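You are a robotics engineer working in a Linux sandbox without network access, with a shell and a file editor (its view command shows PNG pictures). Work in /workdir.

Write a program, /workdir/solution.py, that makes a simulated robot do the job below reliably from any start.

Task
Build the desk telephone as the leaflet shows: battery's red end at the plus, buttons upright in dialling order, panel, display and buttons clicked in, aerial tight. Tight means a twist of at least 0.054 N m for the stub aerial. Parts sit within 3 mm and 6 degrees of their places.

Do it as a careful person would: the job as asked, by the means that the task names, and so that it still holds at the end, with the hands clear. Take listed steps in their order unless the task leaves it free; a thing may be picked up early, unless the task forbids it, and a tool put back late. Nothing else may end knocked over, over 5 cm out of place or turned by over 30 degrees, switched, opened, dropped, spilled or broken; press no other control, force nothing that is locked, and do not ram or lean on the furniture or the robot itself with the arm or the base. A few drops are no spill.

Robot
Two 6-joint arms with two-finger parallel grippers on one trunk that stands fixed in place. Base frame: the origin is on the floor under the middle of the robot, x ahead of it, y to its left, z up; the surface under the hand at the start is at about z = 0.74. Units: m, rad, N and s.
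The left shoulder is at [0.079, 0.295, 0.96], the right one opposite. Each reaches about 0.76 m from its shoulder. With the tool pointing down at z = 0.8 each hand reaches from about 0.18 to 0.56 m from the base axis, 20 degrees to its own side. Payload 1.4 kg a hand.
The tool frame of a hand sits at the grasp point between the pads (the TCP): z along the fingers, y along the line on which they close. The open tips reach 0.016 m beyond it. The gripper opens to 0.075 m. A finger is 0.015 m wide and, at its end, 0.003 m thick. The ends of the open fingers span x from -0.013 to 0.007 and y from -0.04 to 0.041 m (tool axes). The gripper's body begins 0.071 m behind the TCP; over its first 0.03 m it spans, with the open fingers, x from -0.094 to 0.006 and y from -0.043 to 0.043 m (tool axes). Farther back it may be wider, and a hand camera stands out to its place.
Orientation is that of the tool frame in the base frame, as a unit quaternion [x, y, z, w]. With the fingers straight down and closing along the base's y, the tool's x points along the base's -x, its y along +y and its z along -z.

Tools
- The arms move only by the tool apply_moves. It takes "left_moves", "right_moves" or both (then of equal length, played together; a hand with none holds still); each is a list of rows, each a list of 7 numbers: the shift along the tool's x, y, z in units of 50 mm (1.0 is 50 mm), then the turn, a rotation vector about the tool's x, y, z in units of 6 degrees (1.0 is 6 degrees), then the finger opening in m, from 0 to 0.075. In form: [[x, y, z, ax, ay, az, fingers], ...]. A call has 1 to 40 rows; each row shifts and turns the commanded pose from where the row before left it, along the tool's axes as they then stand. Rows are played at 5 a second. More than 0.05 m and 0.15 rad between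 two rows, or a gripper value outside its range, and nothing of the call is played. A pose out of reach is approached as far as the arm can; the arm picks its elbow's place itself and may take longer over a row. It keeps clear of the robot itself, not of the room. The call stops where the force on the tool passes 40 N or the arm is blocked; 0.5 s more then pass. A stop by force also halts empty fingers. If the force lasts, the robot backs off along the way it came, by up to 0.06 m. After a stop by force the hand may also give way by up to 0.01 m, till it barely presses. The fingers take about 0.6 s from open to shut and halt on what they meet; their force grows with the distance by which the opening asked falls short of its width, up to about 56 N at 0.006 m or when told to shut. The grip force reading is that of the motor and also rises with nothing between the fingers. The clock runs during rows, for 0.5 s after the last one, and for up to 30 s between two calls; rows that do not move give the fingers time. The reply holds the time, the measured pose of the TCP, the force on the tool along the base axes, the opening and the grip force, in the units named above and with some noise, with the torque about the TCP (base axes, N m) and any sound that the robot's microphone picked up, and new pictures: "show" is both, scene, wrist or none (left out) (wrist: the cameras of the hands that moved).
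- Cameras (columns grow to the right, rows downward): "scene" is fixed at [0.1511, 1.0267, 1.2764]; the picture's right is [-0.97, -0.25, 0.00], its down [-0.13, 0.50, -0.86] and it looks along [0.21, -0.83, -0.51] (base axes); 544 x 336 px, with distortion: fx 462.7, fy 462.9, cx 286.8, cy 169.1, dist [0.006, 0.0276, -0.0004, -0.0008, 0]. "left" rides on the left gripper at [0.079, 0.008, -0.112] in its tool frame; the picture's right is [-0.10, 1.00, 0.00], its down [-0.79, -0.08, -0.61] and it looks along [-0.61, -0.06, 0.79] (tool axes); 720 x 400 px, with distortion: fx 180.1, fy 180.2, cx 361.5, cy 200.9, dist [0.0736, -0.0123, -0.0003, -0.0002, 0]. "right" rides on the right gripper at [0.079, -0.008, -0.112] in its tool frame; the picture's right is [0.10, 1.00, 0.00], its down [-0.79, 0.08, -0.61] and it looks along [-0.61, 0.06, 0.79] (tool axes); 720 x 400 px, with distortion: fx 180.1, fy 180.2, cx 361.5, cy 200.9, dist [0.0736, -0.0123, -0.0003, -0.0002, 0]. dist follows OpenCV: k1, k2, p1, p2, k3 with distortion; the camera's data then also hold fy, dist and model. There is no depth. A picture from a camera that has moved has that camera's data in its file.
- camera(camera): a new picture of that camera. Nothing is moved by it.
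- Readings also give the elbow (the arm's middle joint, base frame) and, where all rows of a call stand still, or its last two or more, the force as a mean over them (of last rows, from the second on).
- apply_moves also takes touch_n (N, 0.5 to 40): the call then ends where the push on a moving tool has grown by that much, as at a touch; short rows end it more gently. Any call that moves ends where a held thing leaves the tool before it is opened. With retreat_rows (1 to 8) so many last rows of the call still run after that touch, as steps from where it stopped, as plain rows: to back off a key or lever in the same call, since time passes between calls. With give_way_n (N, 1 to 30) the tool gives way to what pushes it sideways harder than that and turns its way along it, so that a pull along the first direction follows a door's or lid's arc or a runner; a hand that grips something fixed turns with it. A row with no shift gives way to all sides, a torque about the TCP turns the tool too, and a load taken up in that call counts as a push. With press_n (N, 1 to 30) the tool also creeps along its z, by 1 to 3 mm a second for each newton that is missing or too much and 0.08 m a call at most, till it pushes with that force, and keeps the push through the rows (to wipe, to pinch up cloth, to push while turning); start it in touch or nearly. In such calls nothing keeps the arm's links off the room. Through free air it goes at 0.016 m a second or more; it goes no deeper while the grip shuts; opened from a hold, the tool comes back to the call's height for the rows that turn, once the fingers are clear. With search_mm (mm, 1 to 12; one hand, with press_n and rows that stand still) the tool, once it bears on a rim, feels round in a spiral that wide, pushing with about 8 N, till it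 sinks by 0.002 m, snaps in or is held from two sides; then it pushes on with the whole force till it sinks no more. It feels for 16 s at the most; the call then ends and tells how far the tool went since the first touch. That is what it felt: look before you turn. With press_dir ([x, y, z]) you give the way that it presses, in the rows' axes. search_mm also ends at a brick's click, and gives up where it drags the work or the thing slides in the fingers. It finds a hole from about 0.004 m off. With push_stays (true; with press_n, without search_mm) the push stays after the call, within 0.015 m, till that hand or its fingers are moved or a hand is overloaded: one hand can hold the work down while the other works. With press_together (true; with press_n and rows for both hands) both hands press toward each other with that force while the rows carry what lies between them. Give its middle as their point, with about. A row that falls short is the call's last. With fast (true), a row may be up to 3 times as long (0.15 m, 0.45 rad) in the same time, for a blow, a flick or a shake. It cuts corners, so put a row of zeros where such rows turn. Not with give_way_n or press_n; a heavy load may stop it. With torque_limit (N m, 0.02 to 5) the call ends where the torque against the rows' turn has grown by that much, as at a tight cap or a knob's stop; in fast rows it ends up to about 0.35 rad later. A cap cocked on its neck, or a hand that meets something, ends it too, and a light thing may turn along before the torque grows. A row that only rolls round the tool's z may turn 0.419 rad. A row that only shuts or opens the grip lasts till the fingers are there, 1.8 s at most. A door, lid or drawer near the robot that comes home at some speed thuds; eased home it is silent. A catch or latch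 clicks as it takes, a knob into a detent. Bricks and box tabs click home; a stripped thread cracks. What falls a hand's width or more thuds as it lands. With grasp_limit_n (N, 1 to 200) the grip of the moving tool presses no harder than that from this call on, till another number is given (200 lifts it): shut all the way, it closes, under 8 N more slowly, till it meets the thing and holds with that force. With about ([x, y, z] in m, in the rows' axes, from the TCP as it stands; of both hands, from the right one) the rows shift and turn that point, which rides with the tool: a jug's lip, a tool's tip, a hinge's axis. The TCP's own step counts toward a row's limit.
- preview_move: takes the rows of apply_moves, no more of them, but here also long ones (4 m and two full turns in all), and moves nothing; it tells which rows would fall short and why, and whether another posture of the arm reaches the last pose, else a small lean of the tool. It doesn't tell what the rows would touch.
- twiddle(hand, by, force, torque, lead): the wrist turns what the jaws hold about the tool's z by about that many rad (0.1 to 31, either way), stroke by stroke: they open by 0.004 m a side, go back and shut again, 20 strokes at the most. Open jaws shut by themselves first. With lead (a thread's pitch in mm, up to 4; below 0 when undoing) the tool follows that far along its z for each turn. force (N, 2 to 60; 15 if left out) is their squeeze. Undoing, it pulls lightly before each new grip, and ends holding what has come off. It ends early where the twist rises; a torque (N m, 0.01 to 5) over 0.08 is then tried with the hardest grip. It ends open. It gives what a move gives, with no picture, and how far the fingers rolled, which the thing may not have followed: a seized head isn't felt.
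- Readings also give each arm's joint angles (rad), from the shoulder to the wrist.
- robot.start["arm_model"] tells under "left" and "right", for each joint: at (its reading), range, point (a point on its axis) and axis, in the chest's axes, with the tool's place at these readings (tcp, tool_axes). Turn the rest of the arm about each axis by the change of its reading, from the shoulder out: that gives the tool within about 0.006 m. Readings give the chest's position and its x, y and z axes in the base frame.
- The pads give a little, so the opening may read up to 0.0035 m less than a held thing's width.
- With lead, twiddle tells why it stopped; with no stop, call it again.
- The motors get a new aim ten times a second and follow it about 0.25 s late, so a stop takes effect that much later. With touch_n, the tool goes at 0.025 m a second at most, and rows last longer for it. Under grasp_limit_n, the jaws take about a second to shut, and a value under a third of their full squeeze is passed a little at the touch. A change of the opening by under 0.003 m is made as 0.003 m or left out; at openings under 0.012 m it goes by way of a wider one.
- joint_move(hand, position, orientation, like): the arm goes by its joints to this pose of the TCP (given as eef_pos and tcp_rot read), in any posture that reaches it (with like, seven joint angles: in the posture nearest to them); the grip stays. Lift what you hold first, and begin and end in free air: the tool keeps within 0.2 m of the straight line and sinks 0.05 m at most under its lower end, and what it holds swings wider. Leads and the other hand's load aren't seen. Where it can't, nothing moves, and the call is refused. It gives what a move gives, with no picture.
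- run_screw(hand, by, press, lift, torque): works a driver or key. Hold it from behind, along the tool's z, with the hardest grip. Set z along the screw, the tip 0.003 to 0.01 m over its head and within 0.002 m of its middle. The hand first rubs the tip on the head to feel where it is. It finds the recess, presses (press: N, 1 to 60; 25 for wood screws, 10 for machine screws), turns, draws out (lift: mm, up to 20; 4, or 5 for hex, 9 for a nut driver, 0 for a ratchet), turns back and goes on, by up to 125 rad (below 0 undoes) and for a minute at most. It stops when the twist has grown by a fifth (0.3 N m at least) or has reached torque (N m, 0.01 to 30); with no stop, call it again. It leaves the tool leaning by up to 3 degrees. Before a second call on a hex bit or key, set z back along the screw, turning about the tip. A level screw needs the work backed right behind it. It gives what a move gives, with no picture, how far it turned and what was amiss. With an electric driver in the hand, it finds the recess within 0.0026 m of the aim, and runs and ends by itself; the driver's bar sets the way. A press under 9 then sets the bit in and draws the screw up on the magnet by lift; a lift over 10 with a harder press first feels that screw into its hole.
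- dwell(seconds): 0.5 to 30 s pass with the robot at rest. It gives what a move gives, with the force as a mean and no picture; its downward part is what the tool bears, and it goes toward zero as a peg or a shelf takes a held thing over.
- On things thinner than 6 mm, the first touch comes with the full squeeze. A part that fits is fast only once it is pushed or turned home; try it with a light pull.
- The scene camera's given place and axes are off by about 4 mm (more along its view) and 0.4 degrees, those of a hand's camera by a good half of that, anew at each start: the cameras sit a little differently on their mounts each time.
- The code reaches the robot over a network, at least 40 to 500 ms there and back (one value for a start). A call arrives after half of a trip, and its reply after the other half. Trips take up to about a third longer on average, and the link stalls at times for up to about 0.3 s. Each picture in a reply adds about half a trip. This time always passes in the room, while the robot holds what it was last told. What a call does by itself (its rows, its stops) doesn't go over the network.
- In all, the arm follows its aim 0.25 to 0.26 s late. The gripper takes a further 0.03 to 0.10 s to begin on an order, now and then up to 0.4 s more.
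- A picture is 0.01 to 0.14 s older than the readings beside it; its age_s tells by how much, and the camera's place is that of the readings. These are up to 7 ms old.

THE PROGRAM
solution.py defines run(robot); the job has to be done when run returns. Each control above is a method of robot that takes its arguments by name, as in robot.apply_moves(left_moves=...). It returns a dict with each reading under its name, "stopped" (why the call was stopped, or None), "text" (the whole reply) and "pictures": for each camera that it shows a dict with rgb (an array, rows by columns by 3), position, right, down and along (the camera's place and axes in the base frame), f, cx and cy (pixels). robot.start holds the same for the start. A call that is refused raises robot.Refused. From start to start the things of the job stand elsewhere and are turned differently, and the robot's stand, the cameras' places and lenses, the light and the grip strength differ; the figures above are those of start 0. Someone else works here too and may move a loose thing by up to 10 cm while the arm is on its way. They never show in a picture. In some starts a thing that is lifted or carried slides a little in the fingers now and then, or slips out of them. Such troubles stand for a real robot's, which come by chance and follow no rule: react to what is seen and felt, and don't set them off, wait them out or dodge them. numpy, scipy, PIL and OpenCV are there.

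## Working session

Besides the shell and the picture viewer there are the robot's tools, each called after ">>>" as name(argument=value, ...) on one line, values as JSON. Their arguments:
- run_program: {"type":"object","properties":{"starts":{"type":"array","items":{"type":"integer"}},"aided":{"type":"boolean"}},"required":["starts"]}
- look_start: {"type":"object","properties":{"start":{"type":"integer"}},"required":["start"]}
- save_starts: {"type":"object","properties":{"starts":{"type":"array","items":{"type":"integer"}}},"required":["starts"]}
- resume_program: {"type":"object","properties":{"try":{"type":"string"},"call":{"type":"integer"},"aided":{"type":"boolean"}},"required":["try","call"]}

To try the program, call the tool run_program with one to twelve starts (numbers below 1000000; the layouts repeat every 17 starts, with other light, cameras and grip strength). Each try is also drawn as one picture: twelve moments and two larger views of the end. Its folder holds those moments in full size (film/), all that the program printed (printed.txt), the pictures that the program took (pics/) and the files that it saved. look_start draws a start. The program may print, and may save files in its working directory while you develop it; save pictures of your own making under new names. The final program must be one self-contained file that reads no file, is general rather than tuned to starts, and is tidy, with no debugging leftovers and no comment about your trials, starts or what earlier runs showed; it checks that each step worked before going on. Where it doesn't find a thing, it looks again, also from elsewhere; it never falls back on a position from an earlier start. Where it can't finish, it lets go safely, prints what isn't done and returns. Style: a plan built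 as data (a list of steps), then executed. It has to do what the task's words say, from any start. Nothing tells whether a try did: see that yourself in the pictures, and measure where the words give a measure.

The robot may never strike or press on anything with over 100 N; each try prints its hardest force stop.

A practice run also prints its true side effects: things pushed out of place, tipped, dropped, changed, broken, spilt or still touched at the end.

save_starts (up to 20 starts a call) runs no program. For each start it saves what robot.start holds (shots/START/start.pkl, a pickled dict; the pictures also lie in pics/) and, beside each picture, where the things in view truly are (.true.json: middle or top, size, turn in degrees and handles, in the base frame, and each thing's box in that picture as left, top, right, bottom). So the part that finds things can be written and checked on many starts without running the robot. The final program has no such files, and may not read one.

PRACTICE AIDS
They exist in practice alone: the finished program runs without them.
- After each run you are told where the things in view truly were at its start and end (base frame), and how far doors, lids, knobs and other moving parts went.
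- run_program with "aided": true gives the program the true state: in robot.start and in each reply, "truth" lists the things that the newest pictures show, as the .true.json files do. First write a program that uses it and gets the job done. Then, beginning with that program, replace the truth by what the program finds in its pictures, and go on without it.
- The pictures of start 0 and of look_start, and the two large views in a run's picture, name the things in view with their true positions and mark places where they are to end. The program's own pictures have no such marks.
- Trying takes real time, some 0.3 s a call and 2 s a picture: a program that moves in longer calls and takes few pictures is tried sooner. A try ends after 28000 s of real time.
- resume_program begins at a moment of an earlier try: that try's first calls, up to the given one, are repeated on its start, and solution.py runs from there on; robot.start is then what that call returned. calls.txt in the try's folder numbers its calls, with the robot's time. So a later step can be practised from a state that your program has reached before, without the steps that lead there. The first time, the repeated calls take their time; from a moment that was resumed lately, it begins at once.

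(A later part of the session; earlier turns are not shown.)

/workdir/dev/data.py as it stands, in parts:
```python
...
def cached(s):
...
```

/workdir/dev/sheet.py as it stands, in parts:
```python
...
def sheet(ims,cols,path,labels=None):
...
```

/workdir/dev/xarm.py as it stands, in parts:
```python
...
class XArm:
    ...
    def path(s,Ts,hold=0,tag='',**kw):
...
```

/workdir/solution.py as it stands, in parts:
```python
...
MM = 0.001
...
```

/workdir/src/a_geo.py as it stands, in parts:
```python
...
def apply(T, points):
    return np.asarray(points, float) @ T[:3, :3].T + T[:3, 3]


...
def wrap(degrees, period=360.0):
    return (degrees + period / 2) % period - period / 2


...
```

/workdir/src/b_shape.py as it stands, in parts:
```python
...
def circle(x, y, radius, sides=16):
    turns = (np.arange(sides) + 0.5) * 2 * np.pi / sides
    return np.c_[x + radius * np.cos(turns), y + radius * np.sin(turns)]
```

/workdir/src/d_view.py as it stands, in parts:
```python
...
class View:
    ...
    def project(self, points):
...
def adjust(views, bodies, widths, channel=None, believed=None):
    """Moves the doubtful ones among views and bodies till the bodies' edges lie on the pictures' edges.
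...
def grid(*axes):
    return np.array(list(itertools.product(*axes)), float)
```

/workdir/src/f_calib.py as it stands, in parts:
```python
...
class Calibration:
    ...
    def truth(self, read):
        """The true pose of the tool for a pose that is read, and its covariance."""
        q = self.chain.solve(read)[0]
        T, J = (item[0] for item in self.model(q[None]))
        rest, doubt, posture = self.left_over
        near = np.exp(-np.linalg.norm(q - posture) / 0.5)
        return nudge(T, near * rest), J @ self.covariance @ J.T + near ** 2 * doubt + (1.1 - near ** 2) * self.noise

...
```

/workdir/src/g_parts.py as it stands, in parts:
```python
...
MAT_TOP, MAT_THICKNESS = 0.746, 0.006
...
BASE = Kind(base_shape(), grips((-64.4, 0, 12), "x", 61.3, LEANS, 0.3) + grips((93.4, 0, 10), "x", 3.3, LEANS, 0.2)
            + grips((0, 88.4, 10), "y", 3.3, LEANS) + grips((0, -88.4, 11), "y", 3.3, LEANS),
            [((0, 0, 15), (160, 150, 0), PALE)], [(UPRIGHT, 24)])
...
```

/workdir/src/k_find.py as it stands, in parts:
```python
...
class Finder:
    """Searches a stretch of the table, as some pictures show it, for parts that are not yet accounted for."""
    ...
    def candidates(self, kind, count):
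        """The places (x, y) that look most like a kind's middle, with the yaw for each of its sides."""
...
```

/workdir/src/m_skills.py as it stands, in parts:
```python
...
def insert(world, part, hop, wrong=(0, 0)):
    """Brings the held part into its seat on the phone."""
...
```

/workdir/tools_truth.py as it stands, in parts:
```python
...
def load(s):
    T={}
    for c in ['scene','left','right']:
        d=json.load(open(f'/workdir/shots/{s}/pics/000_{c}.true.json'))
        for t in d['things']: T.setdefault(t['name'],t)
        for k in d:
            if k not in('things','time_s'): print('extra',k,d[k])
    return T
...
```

```bash
cd /workdir; for f in dev/data.py dev/t_find.py dev/harness.py dev/load.py dev/ex11.py dev/ex12.py dev/known0.py dev/pv.py dev/replay.py dev/snap.py dev/sheet.py dev/calls.py tools_truth.py; do echo "#### $f"; cat $f; done; ls runs | tail -30; ls /tmp/*.pkl
```

```text
#### dev/data.py
"recorded surveys: raw(s) -> start, [(side, picture, width)], truth"
from load import *
from pv import files
NAMES={'telephone base':'base','phone cell pack':'battery','round loudspeaker':'speaker','main circuit board':'board','cordless handset':'handset','keypad panel':'panel','display unit':'display','call button':'button call','star button':'button *','hash button':'button #'}
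NAMES.update({f'number {w} button':f'button {k}' for k,w in enumerate('zero one two three four five six seven eight nine'.split())})
def raw(s):
    d=sorted(glob.glob(f'/workdir/runs/01[78]_start{s}'))[-1]; st,log=pickle.load(open(d+'/rec.pkl','rb')); F=files(d); out=[]; truth={}
    for t in st['truth']: truth[t['name']]=t
    for k,(n,kw,r) in enumerate(log,1):
        for t in r.get('truth') or []: truth.setdefault(t['name'],t)
        if n=='camera':
            p=dict(r['pictures'][kw['camera']]); p['rgb']=cv2.imread(F[k])[...,::-1].copy(); out.append((kw['camera'],p))
    return st,out,{NAMES.get(k,'aerial' if 'aerial' in k else k):v for k,v in truth.items()}
def located(s,n=99):
    st,ps,truth=raw(s)
    class R: start=st
    W=World(R); W.find_mat(); vs=[]
    for k,(side,p) in enumerate(ps[:n]):
        v=W.locate(W.arms[side],p); v.side=side; v.picture=p; vs.append(v)
        if k in(6,13): W.find_fingers(W.arms[side],vs[-7:])
    return W,vs,truth
def cached(s):
    f=f'/tmp/loc{s}.pkl'
    if not os.path.exists(f):
        W,vs,truth=located(s)
        for v in vs: v.T=W.locate(W.arms[v.side],v.picture,False).T
        for v in vs: v.__dict__.pop('smooth',0); v.__dict__.pop('blue',0); v.blockers=[]; v.picture={k:x for k,x in v.picture.items() if k!='rgb'}
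        W.robot=None
        for a in W.arms.values(): a.robot=None; a.reply=None
        pickle.dump((W.mat.T,W.arms,vs,truth),open(f,'wb'))
    T,arms,vs,truth=pickle.load(open(f,'rb')); W=World.__new__(World); W.arms=arms; W.parts=all_parts(); W.phone=W.parts['base']; W.phone_doubt=spread(5,3); W.mat=Body(MAT,T); W.fixtures=[]
    d=np.r_[T[:2,3]-(np.array(truth['board']['centre'][:2])+[-.1183,.203]),0]
    for t in truth.values(): t['centre']=np.array(t['centre'])+d
    return W,vs,truth
def tpose(shape,t): return flat_pose(*t['centre'],t['yaw'])@spin('x',90*(t['tilt']>45))@shift(*-shape.middle)
#### dev/t_find.py
import sys; sys.path.insert(0,'/workdir/dev')
from data import *
np.set_printoptions(precision=1)
def detect(W,vs):
    F=Finder(W,vs)
    for kind in (BASE,PANEL,HANDSET,BOARD,DISPLAY,BATTERY,SPEAKER,AERIAL,BUTTON): F.find([p for p in W.parts.values() if p.kind is kind])
if __name__=='__main__':
  for s in map(int,sys.argv[2:]):
    QUIET[0]=True; W,vs,truth=cached(s); QUIET[0]=sys.argv[1]=='q'; t0=time.time(); detect(W,vs[:14]); bad=[]; errs=[]
    for n,t in truth.items():
        if n not in W.parts: continue
        c=[p for p in W.parts.values() if p.kind is W.parts[n].kind and p.T is not None]
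        if not c: bad.append(n+' none'); continue
        p=min(c,key=lambda p:np.linalg.norm(p.middle-t['centre'])); e=(p.middle-t['centre'])/MM; tilt=angle_between(p.T[:3,2],UP); tilt=min(tilt,180-tilt)
        per={BUTTON:180,HANDSET:180,BOARD:180,SPEAKER:1e-3,AERIAL:1e-3}.get(p.kind,360); ey=wrap(yaw_of(p.T)-t['yaw'],per); errs.append([*e,ey])
        if np.linalg.norm(e)>3.5 or abs(ey)>5 or abs(tilt-min(t['tilt'],180-t['tilt']))>6: bad.append(f"{n} {e} yaw {ey:.0f} tilt {tilt:.0f}/{t['tilt']}")
    print(s,'%.0fs'%(time.time()-t0),'missing',[n for n,p in W.parts.items() if p.T is None],'rms',np.sqrt(np.median(np.array(errs)**2,0)),bad)
    pickle.dump({n:(p.T,p.raised) for n,p in W.parts.items()},open(f'/tmp/det{s}.pkl','wb'))
#### dev/harness.py
import pickle, time, traceback
class Rec:
    "logs every call without its pixels"
    now = None
    def __init__(s, robot): s.r, s.start, s.Refused, s.log, s.n = robot, robot.start, robot.Refused, [], 0; Rec.now = s
    def __getattr__(s, name):
        def call(**kw):
            r = getattr(s.r, name)(**kw); s.n += 1
            s.log.append((name, kw, {**r, 'pictures': {k: {a: b for a, b in p.items() if a != 'rgb'} for k, p in r.get('pictures', {}).items()}}))
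            return r
        return call
np.set_printoptions(precision=2, suppress=True, linewidth=170)
NOTES = []
def note(*a): NOTES.append(' '.join(map(str, ('#%d' % Rec.now.n, *a))))
def mmdeg(d): return (np.asarray(d)/np.repeat([MM,DEG],3)).round(1)
def extra(r):
    return ' | '.join(l for l in r['text'].split('\n') if not re.match(r'(t:|left|right|chest|truth|picture)',l))[:400]
def run(robot):
    R = Rec(robot); t = time.process_time()
    try: main(R)
    except Exception: note(traceback.format_exc()); print(traceback.format_exc()[-300:])
    finally:
        print('calls', R.n, 'cpu %.0f' % (time.process_time()-t)); pickle.dump((robot.start, R.log), open('rec.pkl', 'wb')); open('notes.txt', 'w').write('\n'.join(NOTES) + '\n')
#### dev/load.py
import glob,sys,pickle,time,os
sys.path.insert(0,'/workdir/dev'); sys.path.insert(0,'/workdir')
for _f in sorted(glob.glob('/workdir/src/*.py')): exec(compile(open(_f).read(),_f,'exec'))
from sheet import sheet,pics
np.set_printoptions(precision=3, suppress=True, linewidth=170)
def start(s): return pickle.load(open(f'/workdir/shots/{s}/start.pkl','rb'))
TAG=['']; QUIET=[False]
def note(*a):
    if not QUIET[0]: print(TAG[0],*a)
def mmdeg(d): return (np.asarray(d)/np.repeat([MM,DEG],3)).round(1)
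#### dev/ex11.py
def begin(robot):
    W = World(robot); W.find_mat(); known0(W)
    for side, spots in (('right', [(.33, -.15, .86, 10), (.42, -.22, .84, -20), (.36, -.05, .84, 40)]), ('left', [(.36, .42, .88, 0), (.45, .3, .84, 20), (.38, .2, .86, -30)])):
        arm = W.arms[side]; clear_way(W, arm); vs = [View(W.robot.start['pictures'][side])]
        for x, y, z, yaw in spots: W.travel(arm, shift(x, y, z) @ spin('z', yaw) @ spin('y', 180)); vs.append(W.look(arm))
        W.find_fingers(arm, vs)
    return W
def fit(W, name, wrong=(0, 0)):
    part = W.parts[name]
    for _ in range(5):
        hop = first_hop(W, part, W.phone.T @ part.seat); take(W, part, hop)
        if hop.release is None: break
        set_down(W, part, hop)
    arm = hop.arm
    if part.kind is not AERIAL:
        insert(W, part, hop, wrong); return leave(W, part, arm)
    above = lambda h: shift(z=h) @ hop.end @ inverse(P0) @ W.phone.T @ inverse(arm.hold) if False else shift(z=h) @ W.phone.T @ S @ inverse(arm.hold)
    S = inverse(W.phone.T) @ hop.end
    def sight(free=True):
        v = W.look(arm, free); W.watch_held(arm, v); note('  aer off', mmdeg(gap(v.T @ inverse(arm.mount) @ arm.hold, W.phone.T @ S)), arm.push)
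    W.travel(arm, above(.024)); sight(); arm.step(above(.012)); sight(); arm.settle(above(.010), .6, .8, arm.hold[:3, 3])
    for k in range(6):
        arm.step(shift(z=-.0025) @ arm.T); note('  down', mmdeg(gap(arm.T @ arm.hold, W.phone.T @ S)), arm.push, extra(arm.reply))
        if arm.push > 4: break
    sight(False)
    for k in range(4):
        lag = gap(arm.aim, arm.read); R0 = arm.read
        r = W.robot.twiddle(hand=arm.side, by=6.3, force=20, torque=0.07, lead=1.0); arm.take(r)
        note('  twiddle', r['stopped'], extra(r), {k: v for k, v in r.items() if not k.startswith(('left', 'right', 'chest', 'text', 'pict'))}, mmdeg(gap(arm.read, R0)), 'lag0', mmdeg(lag), 'w', arm.width, r[arm.side + '_wrist_torque'], r[arm.side + '_force'])
        W.robot.camera(camera=arm.side)
        arm.aim = nudge(arm.read, lag)
    arm.opening = .03; arm.set_fingers(.03); leave(W, part, arm)
def main(robot):
    W = begin(robot); base = W.phone
    goal = laid_flat(base.shape, shift(-.02, .012) @ base.T @ spin("z", 4))
    hop = first_hop(W, base, goal, False); note('hop', hop.cost, hop.grip, hop.release)
    take(W, base, hop); set_down(W, base, hop._replace(release=hop.grip)); W.phone_doubt = spread(5, 3); W.look(hop.arm)
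    for n, w in (('speaker', (2.8, 0)), ('battery', (0, 2.8)), ('board', (-2, 2)), ('panel', (2, -2))): fit(W, n, w)
    note('poke', poke(W, seat(27, 0.5, 33.8)[:3, 3], 20))
    for n, w in (('display', (2, 2)), ('button 5', (-2.5, 0)), ('aerial', (0, 0)), ('button 6', (0, 2.5))): fit(W, n, w)
#### dev/ex12.py
def main(robot):
    W = World(robot); W.find_mat()
    for side in ('left', 'right'):
        arm = W.arms[side]; vs = look_round(W, arm, SURVEY); W.find_fingers(arm, vs)
    for y in (-0.08, -0.18, -0.28):
        for yaw in (-80, 0, 100): look_round(W, arm, [(-0.05, y, 0.815, yaw, 10)])
#### dev/known0.py
def known0(W):
    d = W.mat.T[:2, 3] - [0.3797, 0.129]
    for n, (x, y, yaw, tilt) in {'base': (381, 134.4, -94.2, 0), 'panel': (365, 329.1, -90, 0), 'handset': (365, 447.3, -90, 0), 'speaker': (425.3, 557.9, 0, 0), 'battery': (210.8, 362, -109.5, 0),
          'board': (498, -75, -90, 0), 'display': (509, -261.5, -55, 0), 'aerial': (409, -174, 129.5, 90), 'button 1': (273, -199.5, -131.5, 90), 'button 2': (344, -98.4, 53, 90), 'button 3': (231, -85, -68, 90),
          'button 4': (364, -175.4, 78, 90), 'button 5': (310, -82.5, -97, 0), 'button 6': (413.6, -30.5, -82, 0), 'button call': (324.3, 2, 57, 90), 'button 7': (380, -123.5, 91, 90), 'button 8': (232, 57.5, 148, 90),
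          'button 9': (313, -174, -90, 0), 'button 0': (311, -128, -95, 0), 'button #': (258, -134, -84, 0), 'button *': (362, -30, -93, 0)}.items():
        p = W.parts[n]; p.T = laid_flat(p.shape, flat_pose(x*MM+d[0], y*MM+d[1], 0, yaw) @ spin('x', tilt) @ shift(*-p.shape.middle))
    W.parts['board'].T[2, 3] += 0.008; W.parts['board'].raised = .008
#### dev/pv.py
"pv.py run cols zoom x0,y0,w,h n n n ... : crops of a run's pictures by call number (turned upright); dN = overlay"
import sys,glob,cv2,numpy as np,pickle
sys.path.insert(0,'/workdir/dev'); from sheet import sheet
def files(d):
    fs=[f for f in sorted(glob.glob(f'{d}/pics/*.png'),key=lambda f:int(f.split('/')[-1].split('_')[0])) if not f.split('/')[-1].startswith('000_')]
    ns=[int(l.split()[0]) for l in open(f'{d}/calls.txt') if 'camera' in l]
    return dict(zip(ns,fs))
if __name__=='__main__':
    run,cols,z=sys.argv[1],int(sys.argv[2]),float(sys.argv[3]); x,y,w,h=map(int,sys.argv[4].split(',')); ims=[]
    d=glob.glob(f'/workdir/runs/{run}*')[0]; F=files(d)
    for n in sys.argv[5:]:
        if n[0]=='d':
            im=cv2.imread(glob.glob(f'{d}/dbg_{int(n[1:]):04d}.jpg')[0])[...,::-1]; im=cv2.resize(im[2*y:2*(y+h),2*x:2*(x+w)],None,fx=z/2,fy=z/2,interpolation=cv2.INTER_AREA if z<2 else cv2.INTER_CUBIC)
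        else:
            im=cv2.imread(F[int(n)])[...,::-1]
            if 'scene' not in F[int(n)]: im=im[::-1,::-1]
            im=cv2.resize(im[y:y+h,x:x+w],None,fx=z,fy=z,interpolation=cv2.INTER_CUBIC)
        ims.append((255*(im/255.)**.75).astype(np.uint8))
    sheet(ims,cols,'/tmp/a.png',sys.argv[5:])
#### dev/replay.py
"Replays a recorded run through its own solution.py; snapshots of the world at each call"
import sys,glob,pickle,copy,cv2,numpy as np,types,io,contextlib,os
sys.path.insert(0,'/workdir/dev'); from pv import files
class End(BaseException): pass
class Fake:
    class Refused(Exception): pass
    def __init__(s,d,stop=None):
        s.start,s.log=pickle.load(open(d+'/rec.pkl','rb')); s.F=files(d); s.k=0; s.stop=stop; s.hook=None
    def __getattr__(s,name):
        def call(**kw):
            if s.hook: s.hook(s.k,name,kw)
            if s.k>=len(s.log) or s.k==s.stop: raise End()
            n,kw0,r=s.log[s.k]; s.k+=1
            if n!=name: print('diverged at',s.k,n,name); raise End()
            r=copy.deepcopy(r)
            for p in r.get('pictures',{}).values(): p['rgb']=cv2.imread(s.F[s.k])[...,::-1].copy()
            return r
        return call
def rundir(run): return sorted(glob.glob(f'/workdir/runs/{run}*'))[0]
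def module(d):
    m=types.ModuleType('sol'); sys.modules['sol']=m; exec(compile(open(d+'/solution.py').read(),d+'/solution.py','exec'),m.__dict__); return m
#### dev/snap.py
"snap(run): replays a run; returns {call: (view, world copy, side)} for every located picture. overlay() draws edges."
import sys; sys.path.insert(0,'/workdir/dev')
from replay import *
from sheet import sheet
def snap(run,stop=None,entry='main'):
    d=rundir(run); m=module(d); F=Fake(d,stop); out={}; last=[]
    ol=m.World.locate
    def locate(self,arm,picture,*a,**k):
        v=ol(self,arm,picture,*a,**k); last[:]=[F.k,v,self,arm]; return v
    m.World.locate=locate
    def hook(k,name,kw):
        if last:
            n,v,W,arm=last; last.clear()
            out[n]=types.SimpleNamespace(view=v,side=arm.side,T={k:(None if p.T is None else p.T.copy()) for k,p in W.parts.items()},shape={k:p.shape for k,p in W.parts.items()},
                 held=arm.held and arm.held.name,hold=arm.hold,mount=arm.mount,width=arm.width,tool=v.T@m.inverse(arm.mount),mat=W.mat,W=W)
    F.hook=hook
    cwd=os.getcwd(); os.chdir('/tmp')
    with contextlib.redirect_stdout(io.StringIO()):
        try: getattr(m,entry)(m.Rec(F))
        except BaseException as e: hook(0,0,0)
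    os.chdir(cwd)
    return m,out
def overlay(view,bodies,box=None,z=4,centre=None,size=(160,120)):
    im=cv2.resize((255*(view.rgb/255.)**.75).astype(np.uint8),None,fx=z,fy=z,interpolation=cv2.INTER_CUBIC)
    for b,c in zip(bodies,[(255,0,0),(255,255,0),(0,255,255),(255,0,255),(0,255,0)]*9):
        i=view.seen(b)
        for p in view.project(b.shape.points[i]@b.T[:3,:3].T+b.T[:3,3]): cv2.circle(im,tuple(np.round(((p+.5)*z-.5)*8).astype(int)),8,c,-1,cv2.LINE_AA,3)
    if centre is not None:
        u,v=view.project(np.asarray(centre)); im=cv2.getRectSubPix(im,(int(size[0]*z),int(size[1]*z)),(float(u*z),float(v*z)))
    return im[::-1,::-1].copy()
#### dev/sheet.py
import pickle,cv2,numpy as np
def pics(run):
    out=[]
    for tag,side,cp,cR,r in pickle.load(open(f'/workdir/runs/{run}/log.pkl','rb')):
        if side in r.get('pictures',{}): out.append((tag,side,r))
    return out
def sheet(ims,cols,path,labels=None):
    h=max(i.shape[0] for i in ims);w=max(i.shape[1] for i in ims)
    rows=-(-len(ims)//cols);S=np.zeros((rows*h,cols*w,3),np.uint8)
    for k,i in enumerate(ims):
        i=np.ascontiguousarray(i[...,::-1] if i.ndim==3 else np.dstack([i]*3))
        if labels is not None: cv2.putText(i,str(labels[k]),(3,14),0,0.5,(0,255,255),1,cv2.LINE_AA)
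        S[k//cols*h:k//cols*h+i.shape[0],k%cols*w:k%cols*w+i.shape[1]]=i
    cv2.imwrite(path,S)
#### dev/calls.py
"calls.py run a b : readings of calls a..b"
import sys; sys.path.insert(0,'/workdir/dev')
from load import *
np.set_printoptions(precision=1,suppress=True,linewidth=200)
d=sorted(glob.glob(f'/workdir/runs/{sys.argv[1]}*'))[0]; st,log=pickle.load(open(d+'/rec.pkl','rb')); a,b=map(int,sys.argv[2:4])
rd=lambda r,s: pose(r[s+'_eef_pos'],Rotation.from_quat(r[s+'_tcp_rot']).as_matrix()); A={s:rd(st,s) for s in ('left','right')}
for k,(n,kw,r) in enumerate(log,1):
    if n=='camera':
        if a<=k<=b: print(k,'camera',kw['camera'])
        continue
    s=kw.get('hand') or ('left' if 'left_moves' in kw else 'right')
    for row in kw.get(s+'_moves',[]):
        row=np.array(row); A[s]=A[s]@pose((row[:3]*.05).round(4),rotation((row[3:6]*6*DEG).round(4)))
    ex=' | '.join(l for l in r['text'].split('\n') if not re.match(r'(t:|left|right|chest|truth|picture)',l))
    T=rd(r,s)
    if a<=k<=b or (ex and len(sys.argv)>4): print(k,n[:5],s[0],len(kw.get(s+'_moves',[])),T[:3,3]*1e3,'z',(T[:3,2]*100).round(),'yaw %.0f'%yaw_of(T),'lag',gap(T,A[s])/np.repeat([MM,DEG],3),'F',r[s+'_force'],'w',r[s+'_width'],ex[:300])
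    if r['stopped'] or n!='apply_moves': A[s]=T
#### tools_truth.py
import json,sys
def load(s):
    T={}
    for c in ['scene','left','right']:
        d=json.load(open(f'/workdir/shots/{s}/pics/000_{c}.true.json'))
        for t in d['things']: T.setdefault(t['name'],t)
        for k in d:
            if k not in('things','time_s'): print('extra',k,d[k])
    return T
if __name__=='__main__':
    for s in range(17):
        T=load(s)
        print('---',s, json.load(open(f'/workdir/shots/{s}/pics/000_scene.json'))['position'])
        for n,t in T.items():
            ex={k:v for k,v in t.items() if k not in('name','centre','size','yaw','tilt','foot_top_z','box')}
            if s<3 or 'button' not in n: print(f"{n:22s}",t['centre'],t['size'],t['yaw'],t['tilt'],t['foot_top_z'],ex if ex else '')
012_start17
012_start34
013_start0
013_start17
013_start34
014_start0
015_start0
015_start17
015_start34
016_start0
016_start17
016_start34
017_start17
017_start18
017_start19
017_start20
017_start21
017_start22
017_start23
017_start24
017_start25
018_start18
018_start26
018_start27
018_start28
018_start29
018_start30
018_start31
018_start32
018_start33
/tmp/BN.pkl
/tmp/T5.pkl
/tmp/T5b.pkl
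/tmp/T5c.pkl
/tmp/cams5.pkl
/tmp/det17.pkl
/tmp/det20.pkl
/tmp/loc17.pkl
/tmp/loc20.pkl
/tmp/masks.pkl
```

View /workdir/start0/pics/000_scene.png

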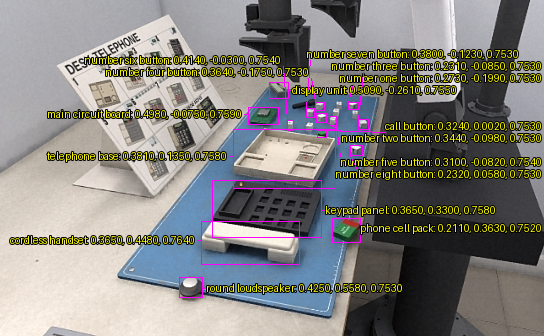

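```bash
cd /workdir; export OMP_NUM_THREADS=1 OPENBLAS_NUM_THREADS=1; (python dev/t_find.py v 17 18 19 20 21 22 23 24 25 > /tmp/f1.txt 2>&1 &  python dev/t_find.py v 26 27 28 29 30 31 32 33 > /tmp/f2.txt 2>&1; wait); grep -h missing /tmp/f1.txt /tmp/f2.txt; grep -h 'button' /tmp/f1.txt /tmp/f2.txt | grep -v missing | cut -c1-260
```

```text
17 16s missing [] rms [0.1 1.6 0.2 0.2] []
18 16s missing [] rms [0.2 2.  0.3 0.2] ['button call [  0.1 -53.7   0.9] yaw -10 tilt 1/0']
19 15s missing [] rms [0.2 1.9 0.4 0.2] ['button call [ 0.5 -3.6  0.4] yaw 0 tilt 0/90', 'button 8 [76.5 -7.6  0.4] yaw 78 tilt 0/90']
20 16s missing [] rms [0.2 1.8 0.4 0.2] ['button 8 [ 0.7 -3.4  1.3] yaw -1 tilt 86/86']
21 18s missing [] rms [0.2 1.8 0.2 0.4] []
22 16s missing ['base'] rms [0.2 1.9 0.3 0.4] ['base none']
23 14s missing [] rms [0.1 1.9 0.3 0.3] []
24 16s missing [] rms [0.3 1.9 0.3 0.5] []
25 13s missing ['base', 'aerial'] rms [2.  2.4 0.7 0.5] ['base none', 'display [ 3.8 -4.5  0.1] yaw -0 tilt 1/0', 'button 1 [ 1.8 -3.8  0.2] yaw 1 tilt 1/0', 'button 2 [ 4.4 -4.1  1.6] yaw 54 tilt 90/0', 'button 4 [ 3.9 -3.8  3. ] yaw 28 tilt 88/90', 'button 5 [ 4.8 -2.2  0.2] yaw 0 tilt 0/0', 'button 6 [-79.8 -18.7   2.5] yaw 47 tilt 89/90', 'button call [ 4.1 -2.4  2.2] yaw 2 tilt 88/0', 'button 7 [ 5.1 -1.4  0.6] yaw 0 tilt 88/90']
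26 16s missing [] rms [0.3 1.8 0.2 0.3] ['button 5 [-0.4 -3.1  2. ] yaw -43 tilt 88/0']
27 16s missing [] rms [0.2 1.7 0.3 0.4] []
28 14s missing ['base'] rms [0.1 1.9 0.5 0.4] ['base none']
29 16s missing [] rms [0.5 2.1 0.6 0.3] ['battery [-2.2 -3.3  0.3] yaw 1 tilt 1/0', 'button call [-1.  -3.2  1.2] yaw -1 tilt 3/90', 'button 8 [-0.7 -3.8  0.9] yaw 1 tilt 89/90']
30 17s missing ['battery'] rms [0.2 1.8 0.2 0.3] ['battery none']
31 16s missing [] rms [0.2 2.  0.5 0.3] ['button 6 [ 0.5 -4.1  0.1] yaw -2 tilt 89/90', 'button call [ 0.6 -3.9  1.7] yaw 1 tilt 2/90', 'button 8 [-0.2 -4.4 -0.6] yaw -1 tilt 90/90']
32 15s missing ['base'] rms [0.1 0.9 0.3 0.4] ['base none']
33 15s missing [] rms [0.2 1.9 0.3 0.1] ['base [ 0.3 -4.6 -0. ] yaw 0 tilt 0/0', 'button call [ 0.2 -3.5  1.1] yaw -3 tilt 1/0', 'button 8 [-0.8 -3.6 -0.5] yaw 1 tilt 87/90']
 button 1 0.75/0.72 0.74/0.68 0.74/0.75 0.74/0.75 0.73/0.72 0.72/0.76 0.72/0.70 0.70/0.73 0.70/0.73 0.69/0.73 0.67/0.72 0.64/0.74 0.60/0.73 0.42/0.46 0.40/0.48 0.40/0.50 0.30/0.26 0.30/0.23 0.29/0.34 0.29/0.26 0.29/0.28 0.28/0.32
 button 1 0.85/0.73 0.79/0.71 0.73/0.68 0.71/0.57 0.70/0.48 0.69/0.54 0.66/0.49 0.62/0.56 0.60/0.54 0.59/0.54 0.58/0.34 0.53/0.62 0.52/0.58 0.39/0.25 0.32/0.27 0.29/0.36 0.28/0.30 0.27/0.16 0.26/0.24 0.26/0.29 0.26/0.24 0.26/0.30
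 button 1 0.85/0.71 0.81/0.68 0.80/0.64 0.75/0.79 0.75/0.66 0.75/0.68 0.72/0.72 0.70/0.70 0.70/0.62 0.68/0.61 0.64/0.48 0.64/0.62 0.56/0.50 0.46/0.46 0.37/0.30 0.35/0.29 0.34/0.51 0.32/0.48 0.32/0.28 0.32/0.37 0.31/0.31 0.31/0.32
 button 1 0.77/0.73 0.77/0.67 0.74/0.72 0.73/0.65 0.73/0.69 0.73/0.71 0.71/0.76 0.70/0.74 0.70/0.66 0.68/0.73 0.64/0.74 0.62/0.60 0.50/0.72 0.37/0.31 0.34/0.31 0.31/0.35 0.30/0.30 0.29/0.22 0.28/0.29 0.28/0.33 0.26/0.24 0.25/0.23
 button 1 0.75/0.72 0.75/0.60 0.72/0.61 0.72/0.74 0.70/0.66 0.70/0.73 0.70/0.65 0.67/0.62 0.66/0.67 0.65/0.67 0.65/0.66 0.64/0.55 0.62/0.65 0.41/0.36 0.34/0.37 0.33/0.32 0.31/0.33 0.29/0.30 0.29/0.33 0.28/0.30 0.28/0.41 0.28/0.27
 button 1 0.86/0.76 0.78/0.75 0.77/0.53 0.76/0.77 0.75/0.76 0.74/0.68 0.74/0.68 0.73/0.62 0.72/0.79 0.71/0.70 0.67/0.69 0.66/0.65 0.66/0.66 0.39/0.36 0.39/0.37 0.38/0.41 0.37/0.34 0.35/0.38 0.33/0.30 0.33/0.38 0.32/0.29 0.31/0.30
 button 1 0.76/0.77 0.74/0.65 0.74/0.75 0.74/0.72 0.73/0.70 0.73/0.67 0.72/0.67 0.71/0.77 0.68/0.77 0.67/0.65 0.66/0.74 0.65/0.66 0.44/0.47 0.42/0.49 0.42/0.53 0.41/0.70 0.35/0.31 0.35/0.29 0.34/0.36 0.34/0.29 0.33/0.43 0.31/0.33
 button 1 0.81/0.78 0.80/0.68 0.80/0.59 0.76/0.70 0.75/0.73 0.74/0.71 0.73/0.74 0.72/0.78 0.68/0.52 0.68/0.62 0.66/0.54 0.58/0.53 0.57/0.59 0.42/0.45 0.41/0.45 0.39/0.45 0.36/0.34 0.36/0.30 0.35/0.42 0.34/0.35 0.33/0.29 0.32/0.28
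 button 1 0.75/0.49 0.74/0.50 0.71/0.43 0.67/0.53 0.63/0.38 0.59/0.43 0.58/0.46 0.57/0.39 0.57/0.42 0.56/0.55 0.55/0.39 0.53/0.35 0.53/0.43 0.41/0.35 0.37/0.32 0.37/0.26 0.34/0.30 0.33/0.28 0.33/0.24 0.32/0.34 0.31/0.45 0.31/0.30
 button 1 0.76/0.74 0.76/0.75 0.76/0.62 0.73/0.66 0.72/0.60 0.72/0.62 0.70/0.46 0.69/0.46 0.69/0.59 0.69/0.71 0.68/0.54 0.67/0.62 0.64/0.47 0.48/0.39 0.45/0.45 0.44/0.34 0.42/0.41 0.39/0.44 0.39/0.31 0.35/0.33 0.34/0.29 0.31/0.19
 button 1 0.76/0.68 0.74/0.73 0.74/0.60 0.72/0.68 0.72/0.65 0.72/0.66 0.72/0.61 0.70/0.67 0.69/0.62 0.68/0.79 0.67/0.64 0.64/0.74 0.59/0.65 0.38/0.44 0.38/0.42 0.34/0.34 0.33/0.23 0.32/0.19 0.30/0.25 0.30/0.29 0.30/0.42 0.29/0.38
 button 1 0.73/0.66 0.72/0.78 0.70/0.62 0.70/0.68 0.67/0.52 0.67/0.58 0.66/0.58 0.66/0.54 0.56/0.44 0.54/0.65 0.51/0.45 0.49/0.55 0.43/0.43 0.41/0.22 0.40/0.42 0.39/0.37 0.38/0.33 0.35/0.30 0.33/0.29 0.33/0.36 0.32/0.29 0.32/0.20
 button 1 0.86/0.64 0.76/0.58 0.75/0.69 0.72/0.52 0.70/0.66 0.70/0.60 0.70/0.62 0.69/0.61 0.68/0.60 0.68/0.63 0.66/0.57 0.66/0.53 0.61/0.56 0.42/0.41 0.39/0.45 0.33/0.43 0.29/0.21 0.28/0.27 0.27/0.29 0.27/0.22 0.27/0.28 0.27/0.26
 button 1 0.80/0.67 0.80/0.75 0.77/0.76 0.71/0.80 0.71/0.76 0.71/0.77 0.71/0.84 0.70/0.79 0.70/0.60 0.67/0.66 0.64/0.77 0.59/0.52 0.56/0.56 0.55/0.44 0.44/0.39 0.42/0.37 0.42/0.40 0.39/0.31 0.37/0.31 0.37/0.35 0.32/0.36 0.29/0.24
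 button 1 0.84/0.66 0.78/0.59 0.73/0.74 0.72/0.69 0.71/0.79 0.70/0.76 0.69/0.74 0.69/0.57 0.67/0.57 0.65/0.59 0.63/0.68 0.62/0.68 0.59/0.53 0.40/0.41 0.39/0.36 0.37/0.37 0.35/0.41 0.34/0.27 0.34/0.36 0.33/0.40 0.31/0.29 0.31/0.42
 button 1 0.86/0.69 0.82/0.64 0.80/0.71 0.73/0.72 0.71/0.77 0.71/0.59 0.70/0.67 0.68/0.58 0.67/0.74 0.67/0.65 0.63/0.64 0.63/0.64 0.58/0.51 0.37/0.39 0.36/0.39 0.32/0.26 0.32/0.41 0.29/0.38 0.29/0.39 0.29/0.27 0.28/0.21 0.28/0.29
 button 1 0.77/0.69 0.77/0.79 0.75/0.75 0.75/0.78 0.74/0.74 0.73/0.63 0.70/0.81 0.66/0.58 0.66/0.61 0.66/0.49 0.66/0.63 0.60/0.50 0.58/0.49 0.32/0.32 0.32/0.30 0.32/0.34 0.28/0.33 0.28/0.28 0.27/0.31 0.27/0.17 0.27/0.30 0.27/0.18
```

```bash
cd /workdir; cat /tmp/f1.txt /tmp/f2.txt | grep -v '^ button' | cut -c1-70 | paste - - - - - - - - - | cut -c1-460 | sed 's/\t/ |/g'
```

```text
 base 0.54/0.32 0.49/0.58 0.29/0.21 0.20/0.10 | panel 0.73/0.63 0.24/0.21 0.22/0.17 0.21/0.28 | handset 0.63/0.73 0.44/0.26 0.41/0.18 0.37/0.24 | board 0.59/0.70 | display 0.68/0.66 0.17/0.15 0.17/0.18 0.15/0.23 | battery 0.66/0.73 0.07/0.21 | speaker 0.60/0.79 0.31/0.16 0.25/0.31 0.24/0.21 | aerial 0.68/0.78 0.42/0.23 0.36/0.24 0.21/0.32 |17 16s missing [] rms [0.1 1.6 0.2 0.2] []
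 base 0.52/0.27 0.49/0.48 0.17/0.15 0.17/0.12 | panel 0.79/0.51 0.34/0.12 0.29/0.17 0.28/0.16 | handset 0.66/0.61 0.40/0.40 0.35/0.27 0.35/0.25 | board 0.56/0.69 | display 0.74/0.65 0.20/0.25 0.16/0.14 0.15/0.10 | battery 0.72/0.54 0.07/0.14 | speaker 0.78/0.70 0.24/0.23 0.24/0.18 0.22/0.24 | aerial 0.58/0.65 0.41/0.16 0.29/0.20 0.27/0.28 |18 16s missing [] rms [0.2 2.  0.3 0.2] ['button call [  0.1 -53.7   0
 base 0.45/0.28 0.45/0.50 0.18/0.16 0.17/0.17 | panel 0.71/0.64 0.31/0.21 0.30/0.22 0.23/0.19 | handset 0.52/0.73 0.47/0.24 0.46/0.24 0.44/0.28 | board 0.50/0.63 | display 0.71/0.73 0.22/0.25 0.21/0.18 0.19/0.19 | battery 0.62/0.59 0.07/0.17 | speaker 0.64/0.72 0.28/0.16 0.27/0.19 0.23/0.16 | aerial 0.69/0.73 0.46/0.28 0.35/0.24 0.33/0.35 |19 15s missing [] rms [0.2 1.9 0.4 0.2] ['button call [ 0.5 -3.6  0.4]
 base 0.64/0.50 0.16/0.12 0.16/0.08 0.15/0.13 | panel 0.75/0.46 0.24/0.10 0.23/0.17 0.21/0.21 | handset 0.58/0.72 0.39/0.18 0.38/0.22 0.36/0.18 | board 0.57/0.61 | display 0.63/0.68 0.22/0.27 0.20/0.17 0.20/0.20 | battery 0.56/0.58 | speaker 0.77/0.69 0.24/0.25 0.24/0.22 0.22/0.21 | aerial 0.69/0.74 0.40/0.19 0.34/0.29 0.27/0.30 |20 16s missing [] rms [0.2 1.8 0.4 0.2] ['button 8 [ 0.7 -3.4  1.3] ya
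 base 0.50/0.57 0.47/0.29 0.23/0.18 0.19/0.14 | panel 0.73/0.62 0.27/0.12 0.26/0.17 0.25/0.17 | handset 0.66/0.66 0.40/0.25 0.39/0.30 0.36/0.36 | board 0.58/0.69 | display 0.66/0.54 0.20/0.20 0.19/0.19 0.19/0.18 | battery 0.61/0.60 | speaker 0.63/0.77 0.29/0.18 0.25/0.17 0.21/0.24 | aerial 0.66/0.72 0.38/0.25 0.38/0.26 0.24/0.18 |21 18s missing [] rms [0.2 1.8 0.2 0.4] []
 base 0.53/0.27 0.39/0.30 0.38/0.26 0.34/0.22 | panel 0.72/0.59 0.24/0.23 0.20/0.17 0.20/0.12 | handset 0.50/0.22 0.50/0.69 0.46/0.30 0.39/0.22 | board 0.54/0.65 | display 0.73/0.64 0.21/0.30 0.18/0.36 0.17/0.13 | battery 0.76/0.65 0.07/0.18 | speaker 0.61/0.72 0.43/0.33 0.33/0.33 0.29/0.20 | aerial 0.65/0.78 0.48/0.18 0.41/0.25 0.31/0.32 |22 16s missing ['base'] rms [0.2 1.9 0.3 0.4] ['base none']
 base 0.51/0.27 0.49/0.53 0.43/0.25 0.23/0.11 | panel 0.73/0.47 0.30/0.21 0.30/0.15 0.26/0.18 | handset 0.67/0.66 0.29/0.13 0.29/0.15 0.29/0.15 | board 0.57/0.69 | display 0.69/0.55 0.17/0.27 0.16/0.30 0.13/0.18 | battery 0.51/0.62 | speaker 0.51/0.63 0.23/0.22 0.23/0.25 0.23/0.17 | aerial 0.62/0.20 0.56/0.67 0.33/0.23 0.33/0.28 |23 14s missing [] rms [0.1 1.9 0.3 0.3] []
 base 0.47/0.27 0.45/0.51 0.20/0.16 0.18/0.19 | panel 0.76/0.63 0.29/0.16 0.28/0.17 0.26/0.18 | handset 0.49/0.61 0.32/0.12 0.28/0.25 0.27/0.29 | board 0.57/0.71 | display 0.66/0.74 0.22/0.18 0.22/0.19 0.22/0.18 | battery 0.63/0.55 | speaker 0.72/0.77 0.25/0.25 0.24/0.14 0.24/0.14 | aerial 0.49/0.73 0.30/0.33 0.29/0.28 0.27/0.32 |24 16s missing [] rms [0.3 1.9 0.3 0.5] []
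 base 0.52/0.30 0.14/0.16 0.14/0.13 0.13/0.10 | panel 0.77/0.53 0.24/0.17 0.23/0.11 0.22/0.16 | handset 0.54/0.55 0.37/0.30 0.36/0.18 0.36/0.24 | board 0.53/0.50 | display 0.51/0.54 0.28/0.30 0.22/0.21 0.21/0.30 | battery 0.68/0.47 0.07/0.18 | speaker 0.74/0.66 0.34/0.18 0.27/0.18 0.25/0.28 | aerial 0.44/0.22 0.38/0.24 0.36/0.28 0.33/0.22 |25 13s missing ['base', 'aerial'] rms [2.  2.4 0.7 0.5] ['base none', 
 base 0.56/0.52 0.20/0.10 0.19/0.18 0.15/0.08 | panel 0.73/0.47 0.24/0.14 0.23/0.08 0.21/0.17 | handset 0.59/0.65 0.30/0.14 0.28/0.15 0.28/0.13 | board 0.52/0.64 | display 0.52/0.43 0.19/0.22 0.19/0.17 0.18/0.15 | battery 0.69/0.47 | speaker 0.57/0.69 0.28/0.16 0.26/0.38 0.26/0.13 | aerial 0.59/0.70 0.49/0.23 0.36/0.23 0.35/0.33 |26 16s missing [] rms [0.3 1.8 0.2 0.3] ['button 5 [-0.4 -3.1  2. ] ya
 base 0.58/0.55 0.25/0.17 0.24/0.23 0.18/0.16 | panel 0.76/0.54 0.25/0.16 0.21/0.26 0.21/0.20 | handset 0.50/0.44 0.34/0.27 0.31/0.23 0.30/0.18 | board 0.55/0.57 | display 0.62/0.74 0.22/0.15 0.17/0.15 0.16/0.29 | battery 0.65/0.65 0.07/0.19 | speaker 0.77/0.72 0.37/0.19 0.30/0.09 0.25/0.23 | aerial 0.65/0.57 0.45/0.22 0.29/0.32 0.22/0.22 |27 16s missing [] rms [0.2 1.7 0.3 0.4] []
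 base 0.50/0.30 0.21/0.12 0.18/0.14 0.17/0.10 | panel 0.72/0.51 0.30/0.28 0.24/0.12 0.23/0.15 | handset 0.55/0.74 0.48/0.19 0.48/0.21 0.48/0.25 | board 0.52/0.67 | display 0.47/0.54 0.25/0.19 0.25/0.17 0.21/0.17 | battery 0.68/0.57 | speaker 0.75/0.63 0.43/0.28 0.40/0.16 0.29/0.23 | aerial 0.58/0.70 0.43/0.14 0.38/0.30 0.33/0.28 |28 14s missing ['base'] rms [0.1 1.9 0.5 0.4] ['base none']
 base 0.52/0.25 0.50/0.36 0.33/0.17 0.20/0.11 | panel 0.78/0.57 0.25/0.20 0.23/0.39 0.21/0.27 | handset 0.45/0.20 0.45/0.22 0.41/0.66 0.41/0.16 | board 0.58/0.59 | display 0.65/0.66 0.21/0.19 0.18/0.20 0.17/0.17 | battery 0.50/0.62 0.08/0.15 | speaker 0.70/0.75 0.23/0.26 0.21/0.17 0.21/0.15 | aerial 0.65/0.59 0.41/0.26 0.36/0.23 0.28/0.35 |29 16s missing [] rms [0.5 2.1 0.6 0.3] ['battery [-2.2 -3.3  0.3] yaw
 base 0.52/0.56 0.46/0.29 0.46/0.25 0.23/0.12 | panel 0.74/0.53 0.22/0.22 0.21/0.22 0.21/0.16 | handset 0.49/0.26 0.47/0.25 0.45/0.56 0.35/0.22 | board 0.61/0.72 | display 0.64/0.62 0.17/0.17 0.16/0.15 0.16/0.22 | battery 0.23/0.17 | speaker 0.74/0.83 0.35/0.38 0.27/0.15 0.26/0.37 | aerial 0.67/0.77 0.50/0.20 0.43/0.31 0.21/0.19 |30 17s missing ['battery'] rms [0.2 1.8 0.2 0.3] ['battery none']
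 base 0.49/0.24 0.48/0.45 0.19/0.09 0.18/0.14 | panel 0.67/0.46 0.29/0.15 0.27/0.14 0.20/0.15 | handset 0.64/0.63 0.41/0.21 0.40/0.20 0.39/0.23 | board 0.48/0.67 | display 0.68/0.61 0.21/0.17 0.18/0.16 0.17/0.19 | battery 0.65/0.51 0.06/0.15 | speaker 0.73/0.75 0.32/0.15 0.23/0.16 0.23/0.13 | aerial 0.61/0.79 0.36/0.24 0.34/0.19 0.29/0.29 |31 16s missing [] rms [0.2 2.  0.5 0.3] ['button 6 [ 0.5 -4.1  0.1] ya
 base 0.52/0.28 0.38/0.24 0.36/0.27 0.34/0.22 | panel 0.75/0.62 0.24/0.16 0.22/0.13 0.22/0.08 | handset 0.64/0.57 0.49/0.25 0.46/0.23 0.45/0.24 | board 0.53/0.67 | display 0.69/0.60 0.19/0.21 0.19/0.17 0.17/0.12 | battery 0.60/0.64 0.09/0.17 | speaker 0.77/0.67 0.39/0.30 0.26/0.32 0.25/0.25 | aerial 0.67/0.65 0.42/0.16 0.41/0.40 0.27/0.21 |32 15s missing ['base'] rms [0.1 0.9 0.3 0.4] ['base none']
 base 0.46/0.50 0.46/0.21 0.39/0.29 0.31/0.24 | panel 0.79/0.59 0.24/0.18 0.21/0.21 0.21/0.24 | handset 0.62/0.61 0.48/0.29 0.37/0.39 0.36/0.38 | board 0.55/0.60 | display 0.62/0.64 0.21/0.15 0.17/0.14 0.15/0.17 | battery 0.58/0.58 | speaker 0.79/0.68 0.27/0.27 0.26/0.26 0.24/0.34 | aerial 0.72/0.78 0.54/0.20 0.36/0.24 0.29/0.28 |33 15s missing [] rms [0.2 1.9 0.3 0.1] ['base [ 0.3 -4.6 -0. ] yaw 0 
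```

```bash
cd /workdir; cat > dev/t_over.py <<'E'
import sys; sys.path.insert(0,'/workdir/dev')
from data import *
def mosaic(W,vs,h,cell=.001):
    c=W.mat.T[:2,3]; xs=np.arange(c[0]+.22,c[0]-.22,-cell); ys=np.arange(c[1]+.5,c[1]-.5,-cell)
    P=grid(xs,ys,[MAT_TOP+h]).reshape(len(xs),len(ys),3); tot=0; ws=1e-9
    for v in vs:
        px=v.project(P).astype(np.float32); cl=cv2.remap(1-v.blocked,px,None,cv2.INTER_NEAREST)
        s=v.T[:3,3]-P; w=(0.04*s[...,2]/np.linalg.norm(s,axis=2)**3)**2*cl
        tot=tot+cv2.remap(v.rgb,px,None,cv2.INTER_LINEAR)*w[...,None]; ws=ws+w
    return (255*(tot/ws[...,None]/255)**.75).astype(np.uint8), lambda p:(int((c[1]+.5-p[1])/cell),int((c[0]+.22-p[0])/cell))
if __name__=='__main__':
    ims=[]
    for s in map(int,sys.argv[2:]):
        QUIET[0]=True; W,vs,truth=cached(s); im,f=mosaic(W,vs[:14],float(sys.argv[1])*MM)
        if os.path.exists(f'/tmp/det{s}.pkl'):
          for n,(T,r) in pickle.load(open(f'/tmp/det{s}.pkl','rb')).items():
            if T is not None:
                pts=np.array([f(p) for p in apply(T,W.parts[n].shape.hull)]); cv2.polylines(im,[cv2.convexHull(pts)],True,(255,0,0),1)
        for n,t in truth.items(): cv2.circle(im,f(t['centre']),2,(0,255,0),-1)
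        ims.append(im)
    sheet(ims,1,'/tmp/a.png',sys.argv[2:])
E
python dev/t_over.py 15 22 25 30
```

```text
(no output)
```

View /tmp/a.png

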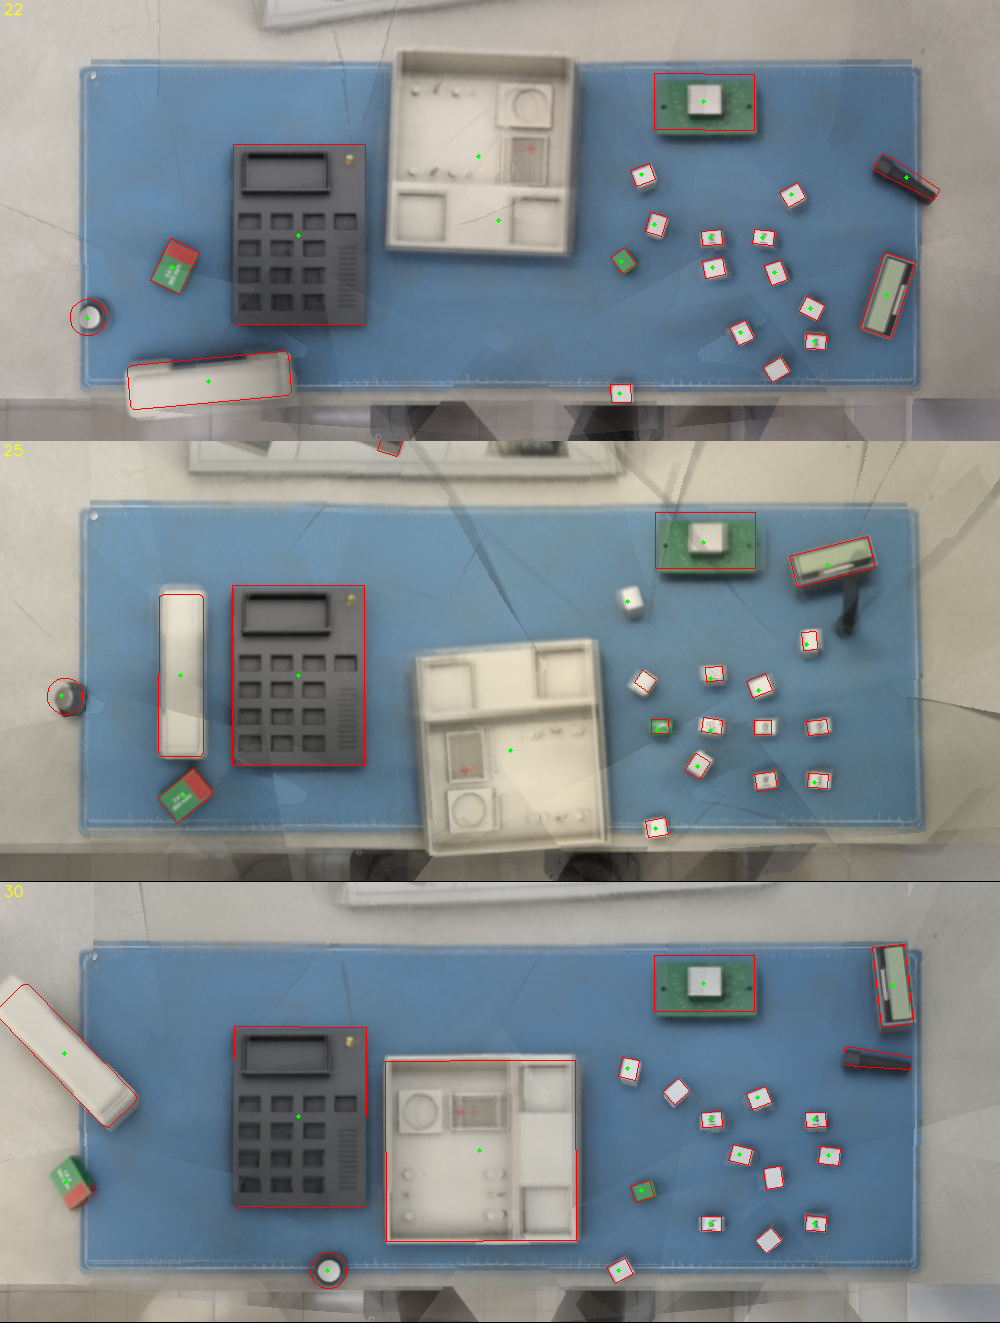

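```bash
cd /workdir; cat > /tmp/t1.py <<'E'
import sys; sys.path.insert(0,'/workdir/dev')
from data import *
np.set_printoptions(precision=1)
QUIET[0]=True
for s in range(17,34):
    W,vs,truth=cached(s); sup=[]
    for v in vs:
        v.doubt=None; sup.append(adjust([v],[W.mat],(1,))[0][0])
    F=Finder(W,vs[:14]); t=truth['base']
    c=min(F.candidates(BASE,4),key=lambda c:np.linalg.norm(c[0]-t['centre'][:2]))
    print(s,(np.array(sup)*100).astype(int),(c[0]-t['centre'][:2])/MM,'%.1f'%wrap(c[1][0]-t['yaw'],90),[k for k in truth if k not in W.parts])
E
python /tmp/t1.py
```

```text
17 [65 85 39 81 82 56 89 73 88 41 86 87 51 86 76 31 89 77 49 90 80 50 91] [ 0.1 -0.8] -0.4 []
18 [58 75 39 85 82 44 83 59 83 45 87 83 57 83 78 34 86 84 43 87 76 42 89] [ 0.1 -1.8] 0.9 []
19 [64 66 33 86 88 56 88 65 88 43 88 81 51 82 81 28 85 80 44 85 73 49 87] [0.1 0.2] 0.9 []
20 [55 66 33 84 77 49 80 61 91 45 92 89 58 89 87 42 90 90 45 90 71 46 89] [ 0.1 -0.8] 1.0 []
21 [64 84 42 84 79 58 84 66 85 41 79 86 41 88 86 31 86 85 49 88 70 48 89] [ 0.1 -1.8] 0.9 []
22 [49 71 38 57 39 45 61 63 85 38 89 60 50 63 72 33 54 78 39 56 71 32 71] [14.1 -2.8] 0.3 ['blue work mat']
23 [62 80 38 86 81 52 82 67 88 43 88 84 52 88 81 25 89 85 42 90 78 47 92] [ 0.1 -1.8] 0.9 []
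24 [61 67 34 72 83 41 86 57 82 41 87 78 49 81 81 31 87 84 41 89 75 41 89] [0.1 0.2] 0.9 []
25 [44 83 41 87 78 42 78 32 61 31 78 61 26 52 50 22 53 67 26 65 58 28 73] [5.1 0.2] 1.2 []
26 [45 70 36 81 74 35 57 53 76 33 84 76 40 59 56 27 65 74 35 75 67 40 82] [ 5.1 -3.8] 0.1 []
27 [58 73 29 81 55 42 68 64 79 31 88 62 53 79 76 30 63 81 42 62 75 42 76] [ 0.1 -0.8] 0.5 []
28 [59 73 33 81 79 45 82 56 82 42 80 73 43 78 69 24 80 66 34 77 62 47 79] [-13.9  -1.8] -0.9 []
29 [54 70 33 83 76 51 80 50 72 39 85 80 43 78 68 39 76 78 34 84 63 33 86] [-6.9 -6.8] 0.1 []
30 [57 73 33 88 83 51 88 74 88 44 88 87 53 86 83 34 86 86 43 90 79 51 91] [ 0.1 -2.8] 0.9 []
31 [49 67 37 69 58 40 73 65 88 43 90 84 51 90 88 32 91 89 48 91 77 45 91] [ 0.1 -1.8] 0.9 []
32 [61 80 40 89 61 60 82 55 82 35 85 54 50 87 70 37 60 79 41 84 71 40 88] [14.1 -0.8] 0.0 []
33 [65 86 43 91 78 61 90 71 82 41 88 77 51 80 60 35 76 74 47 73 79 46 84] [ 4.1 -9.8] -0.5 []
```

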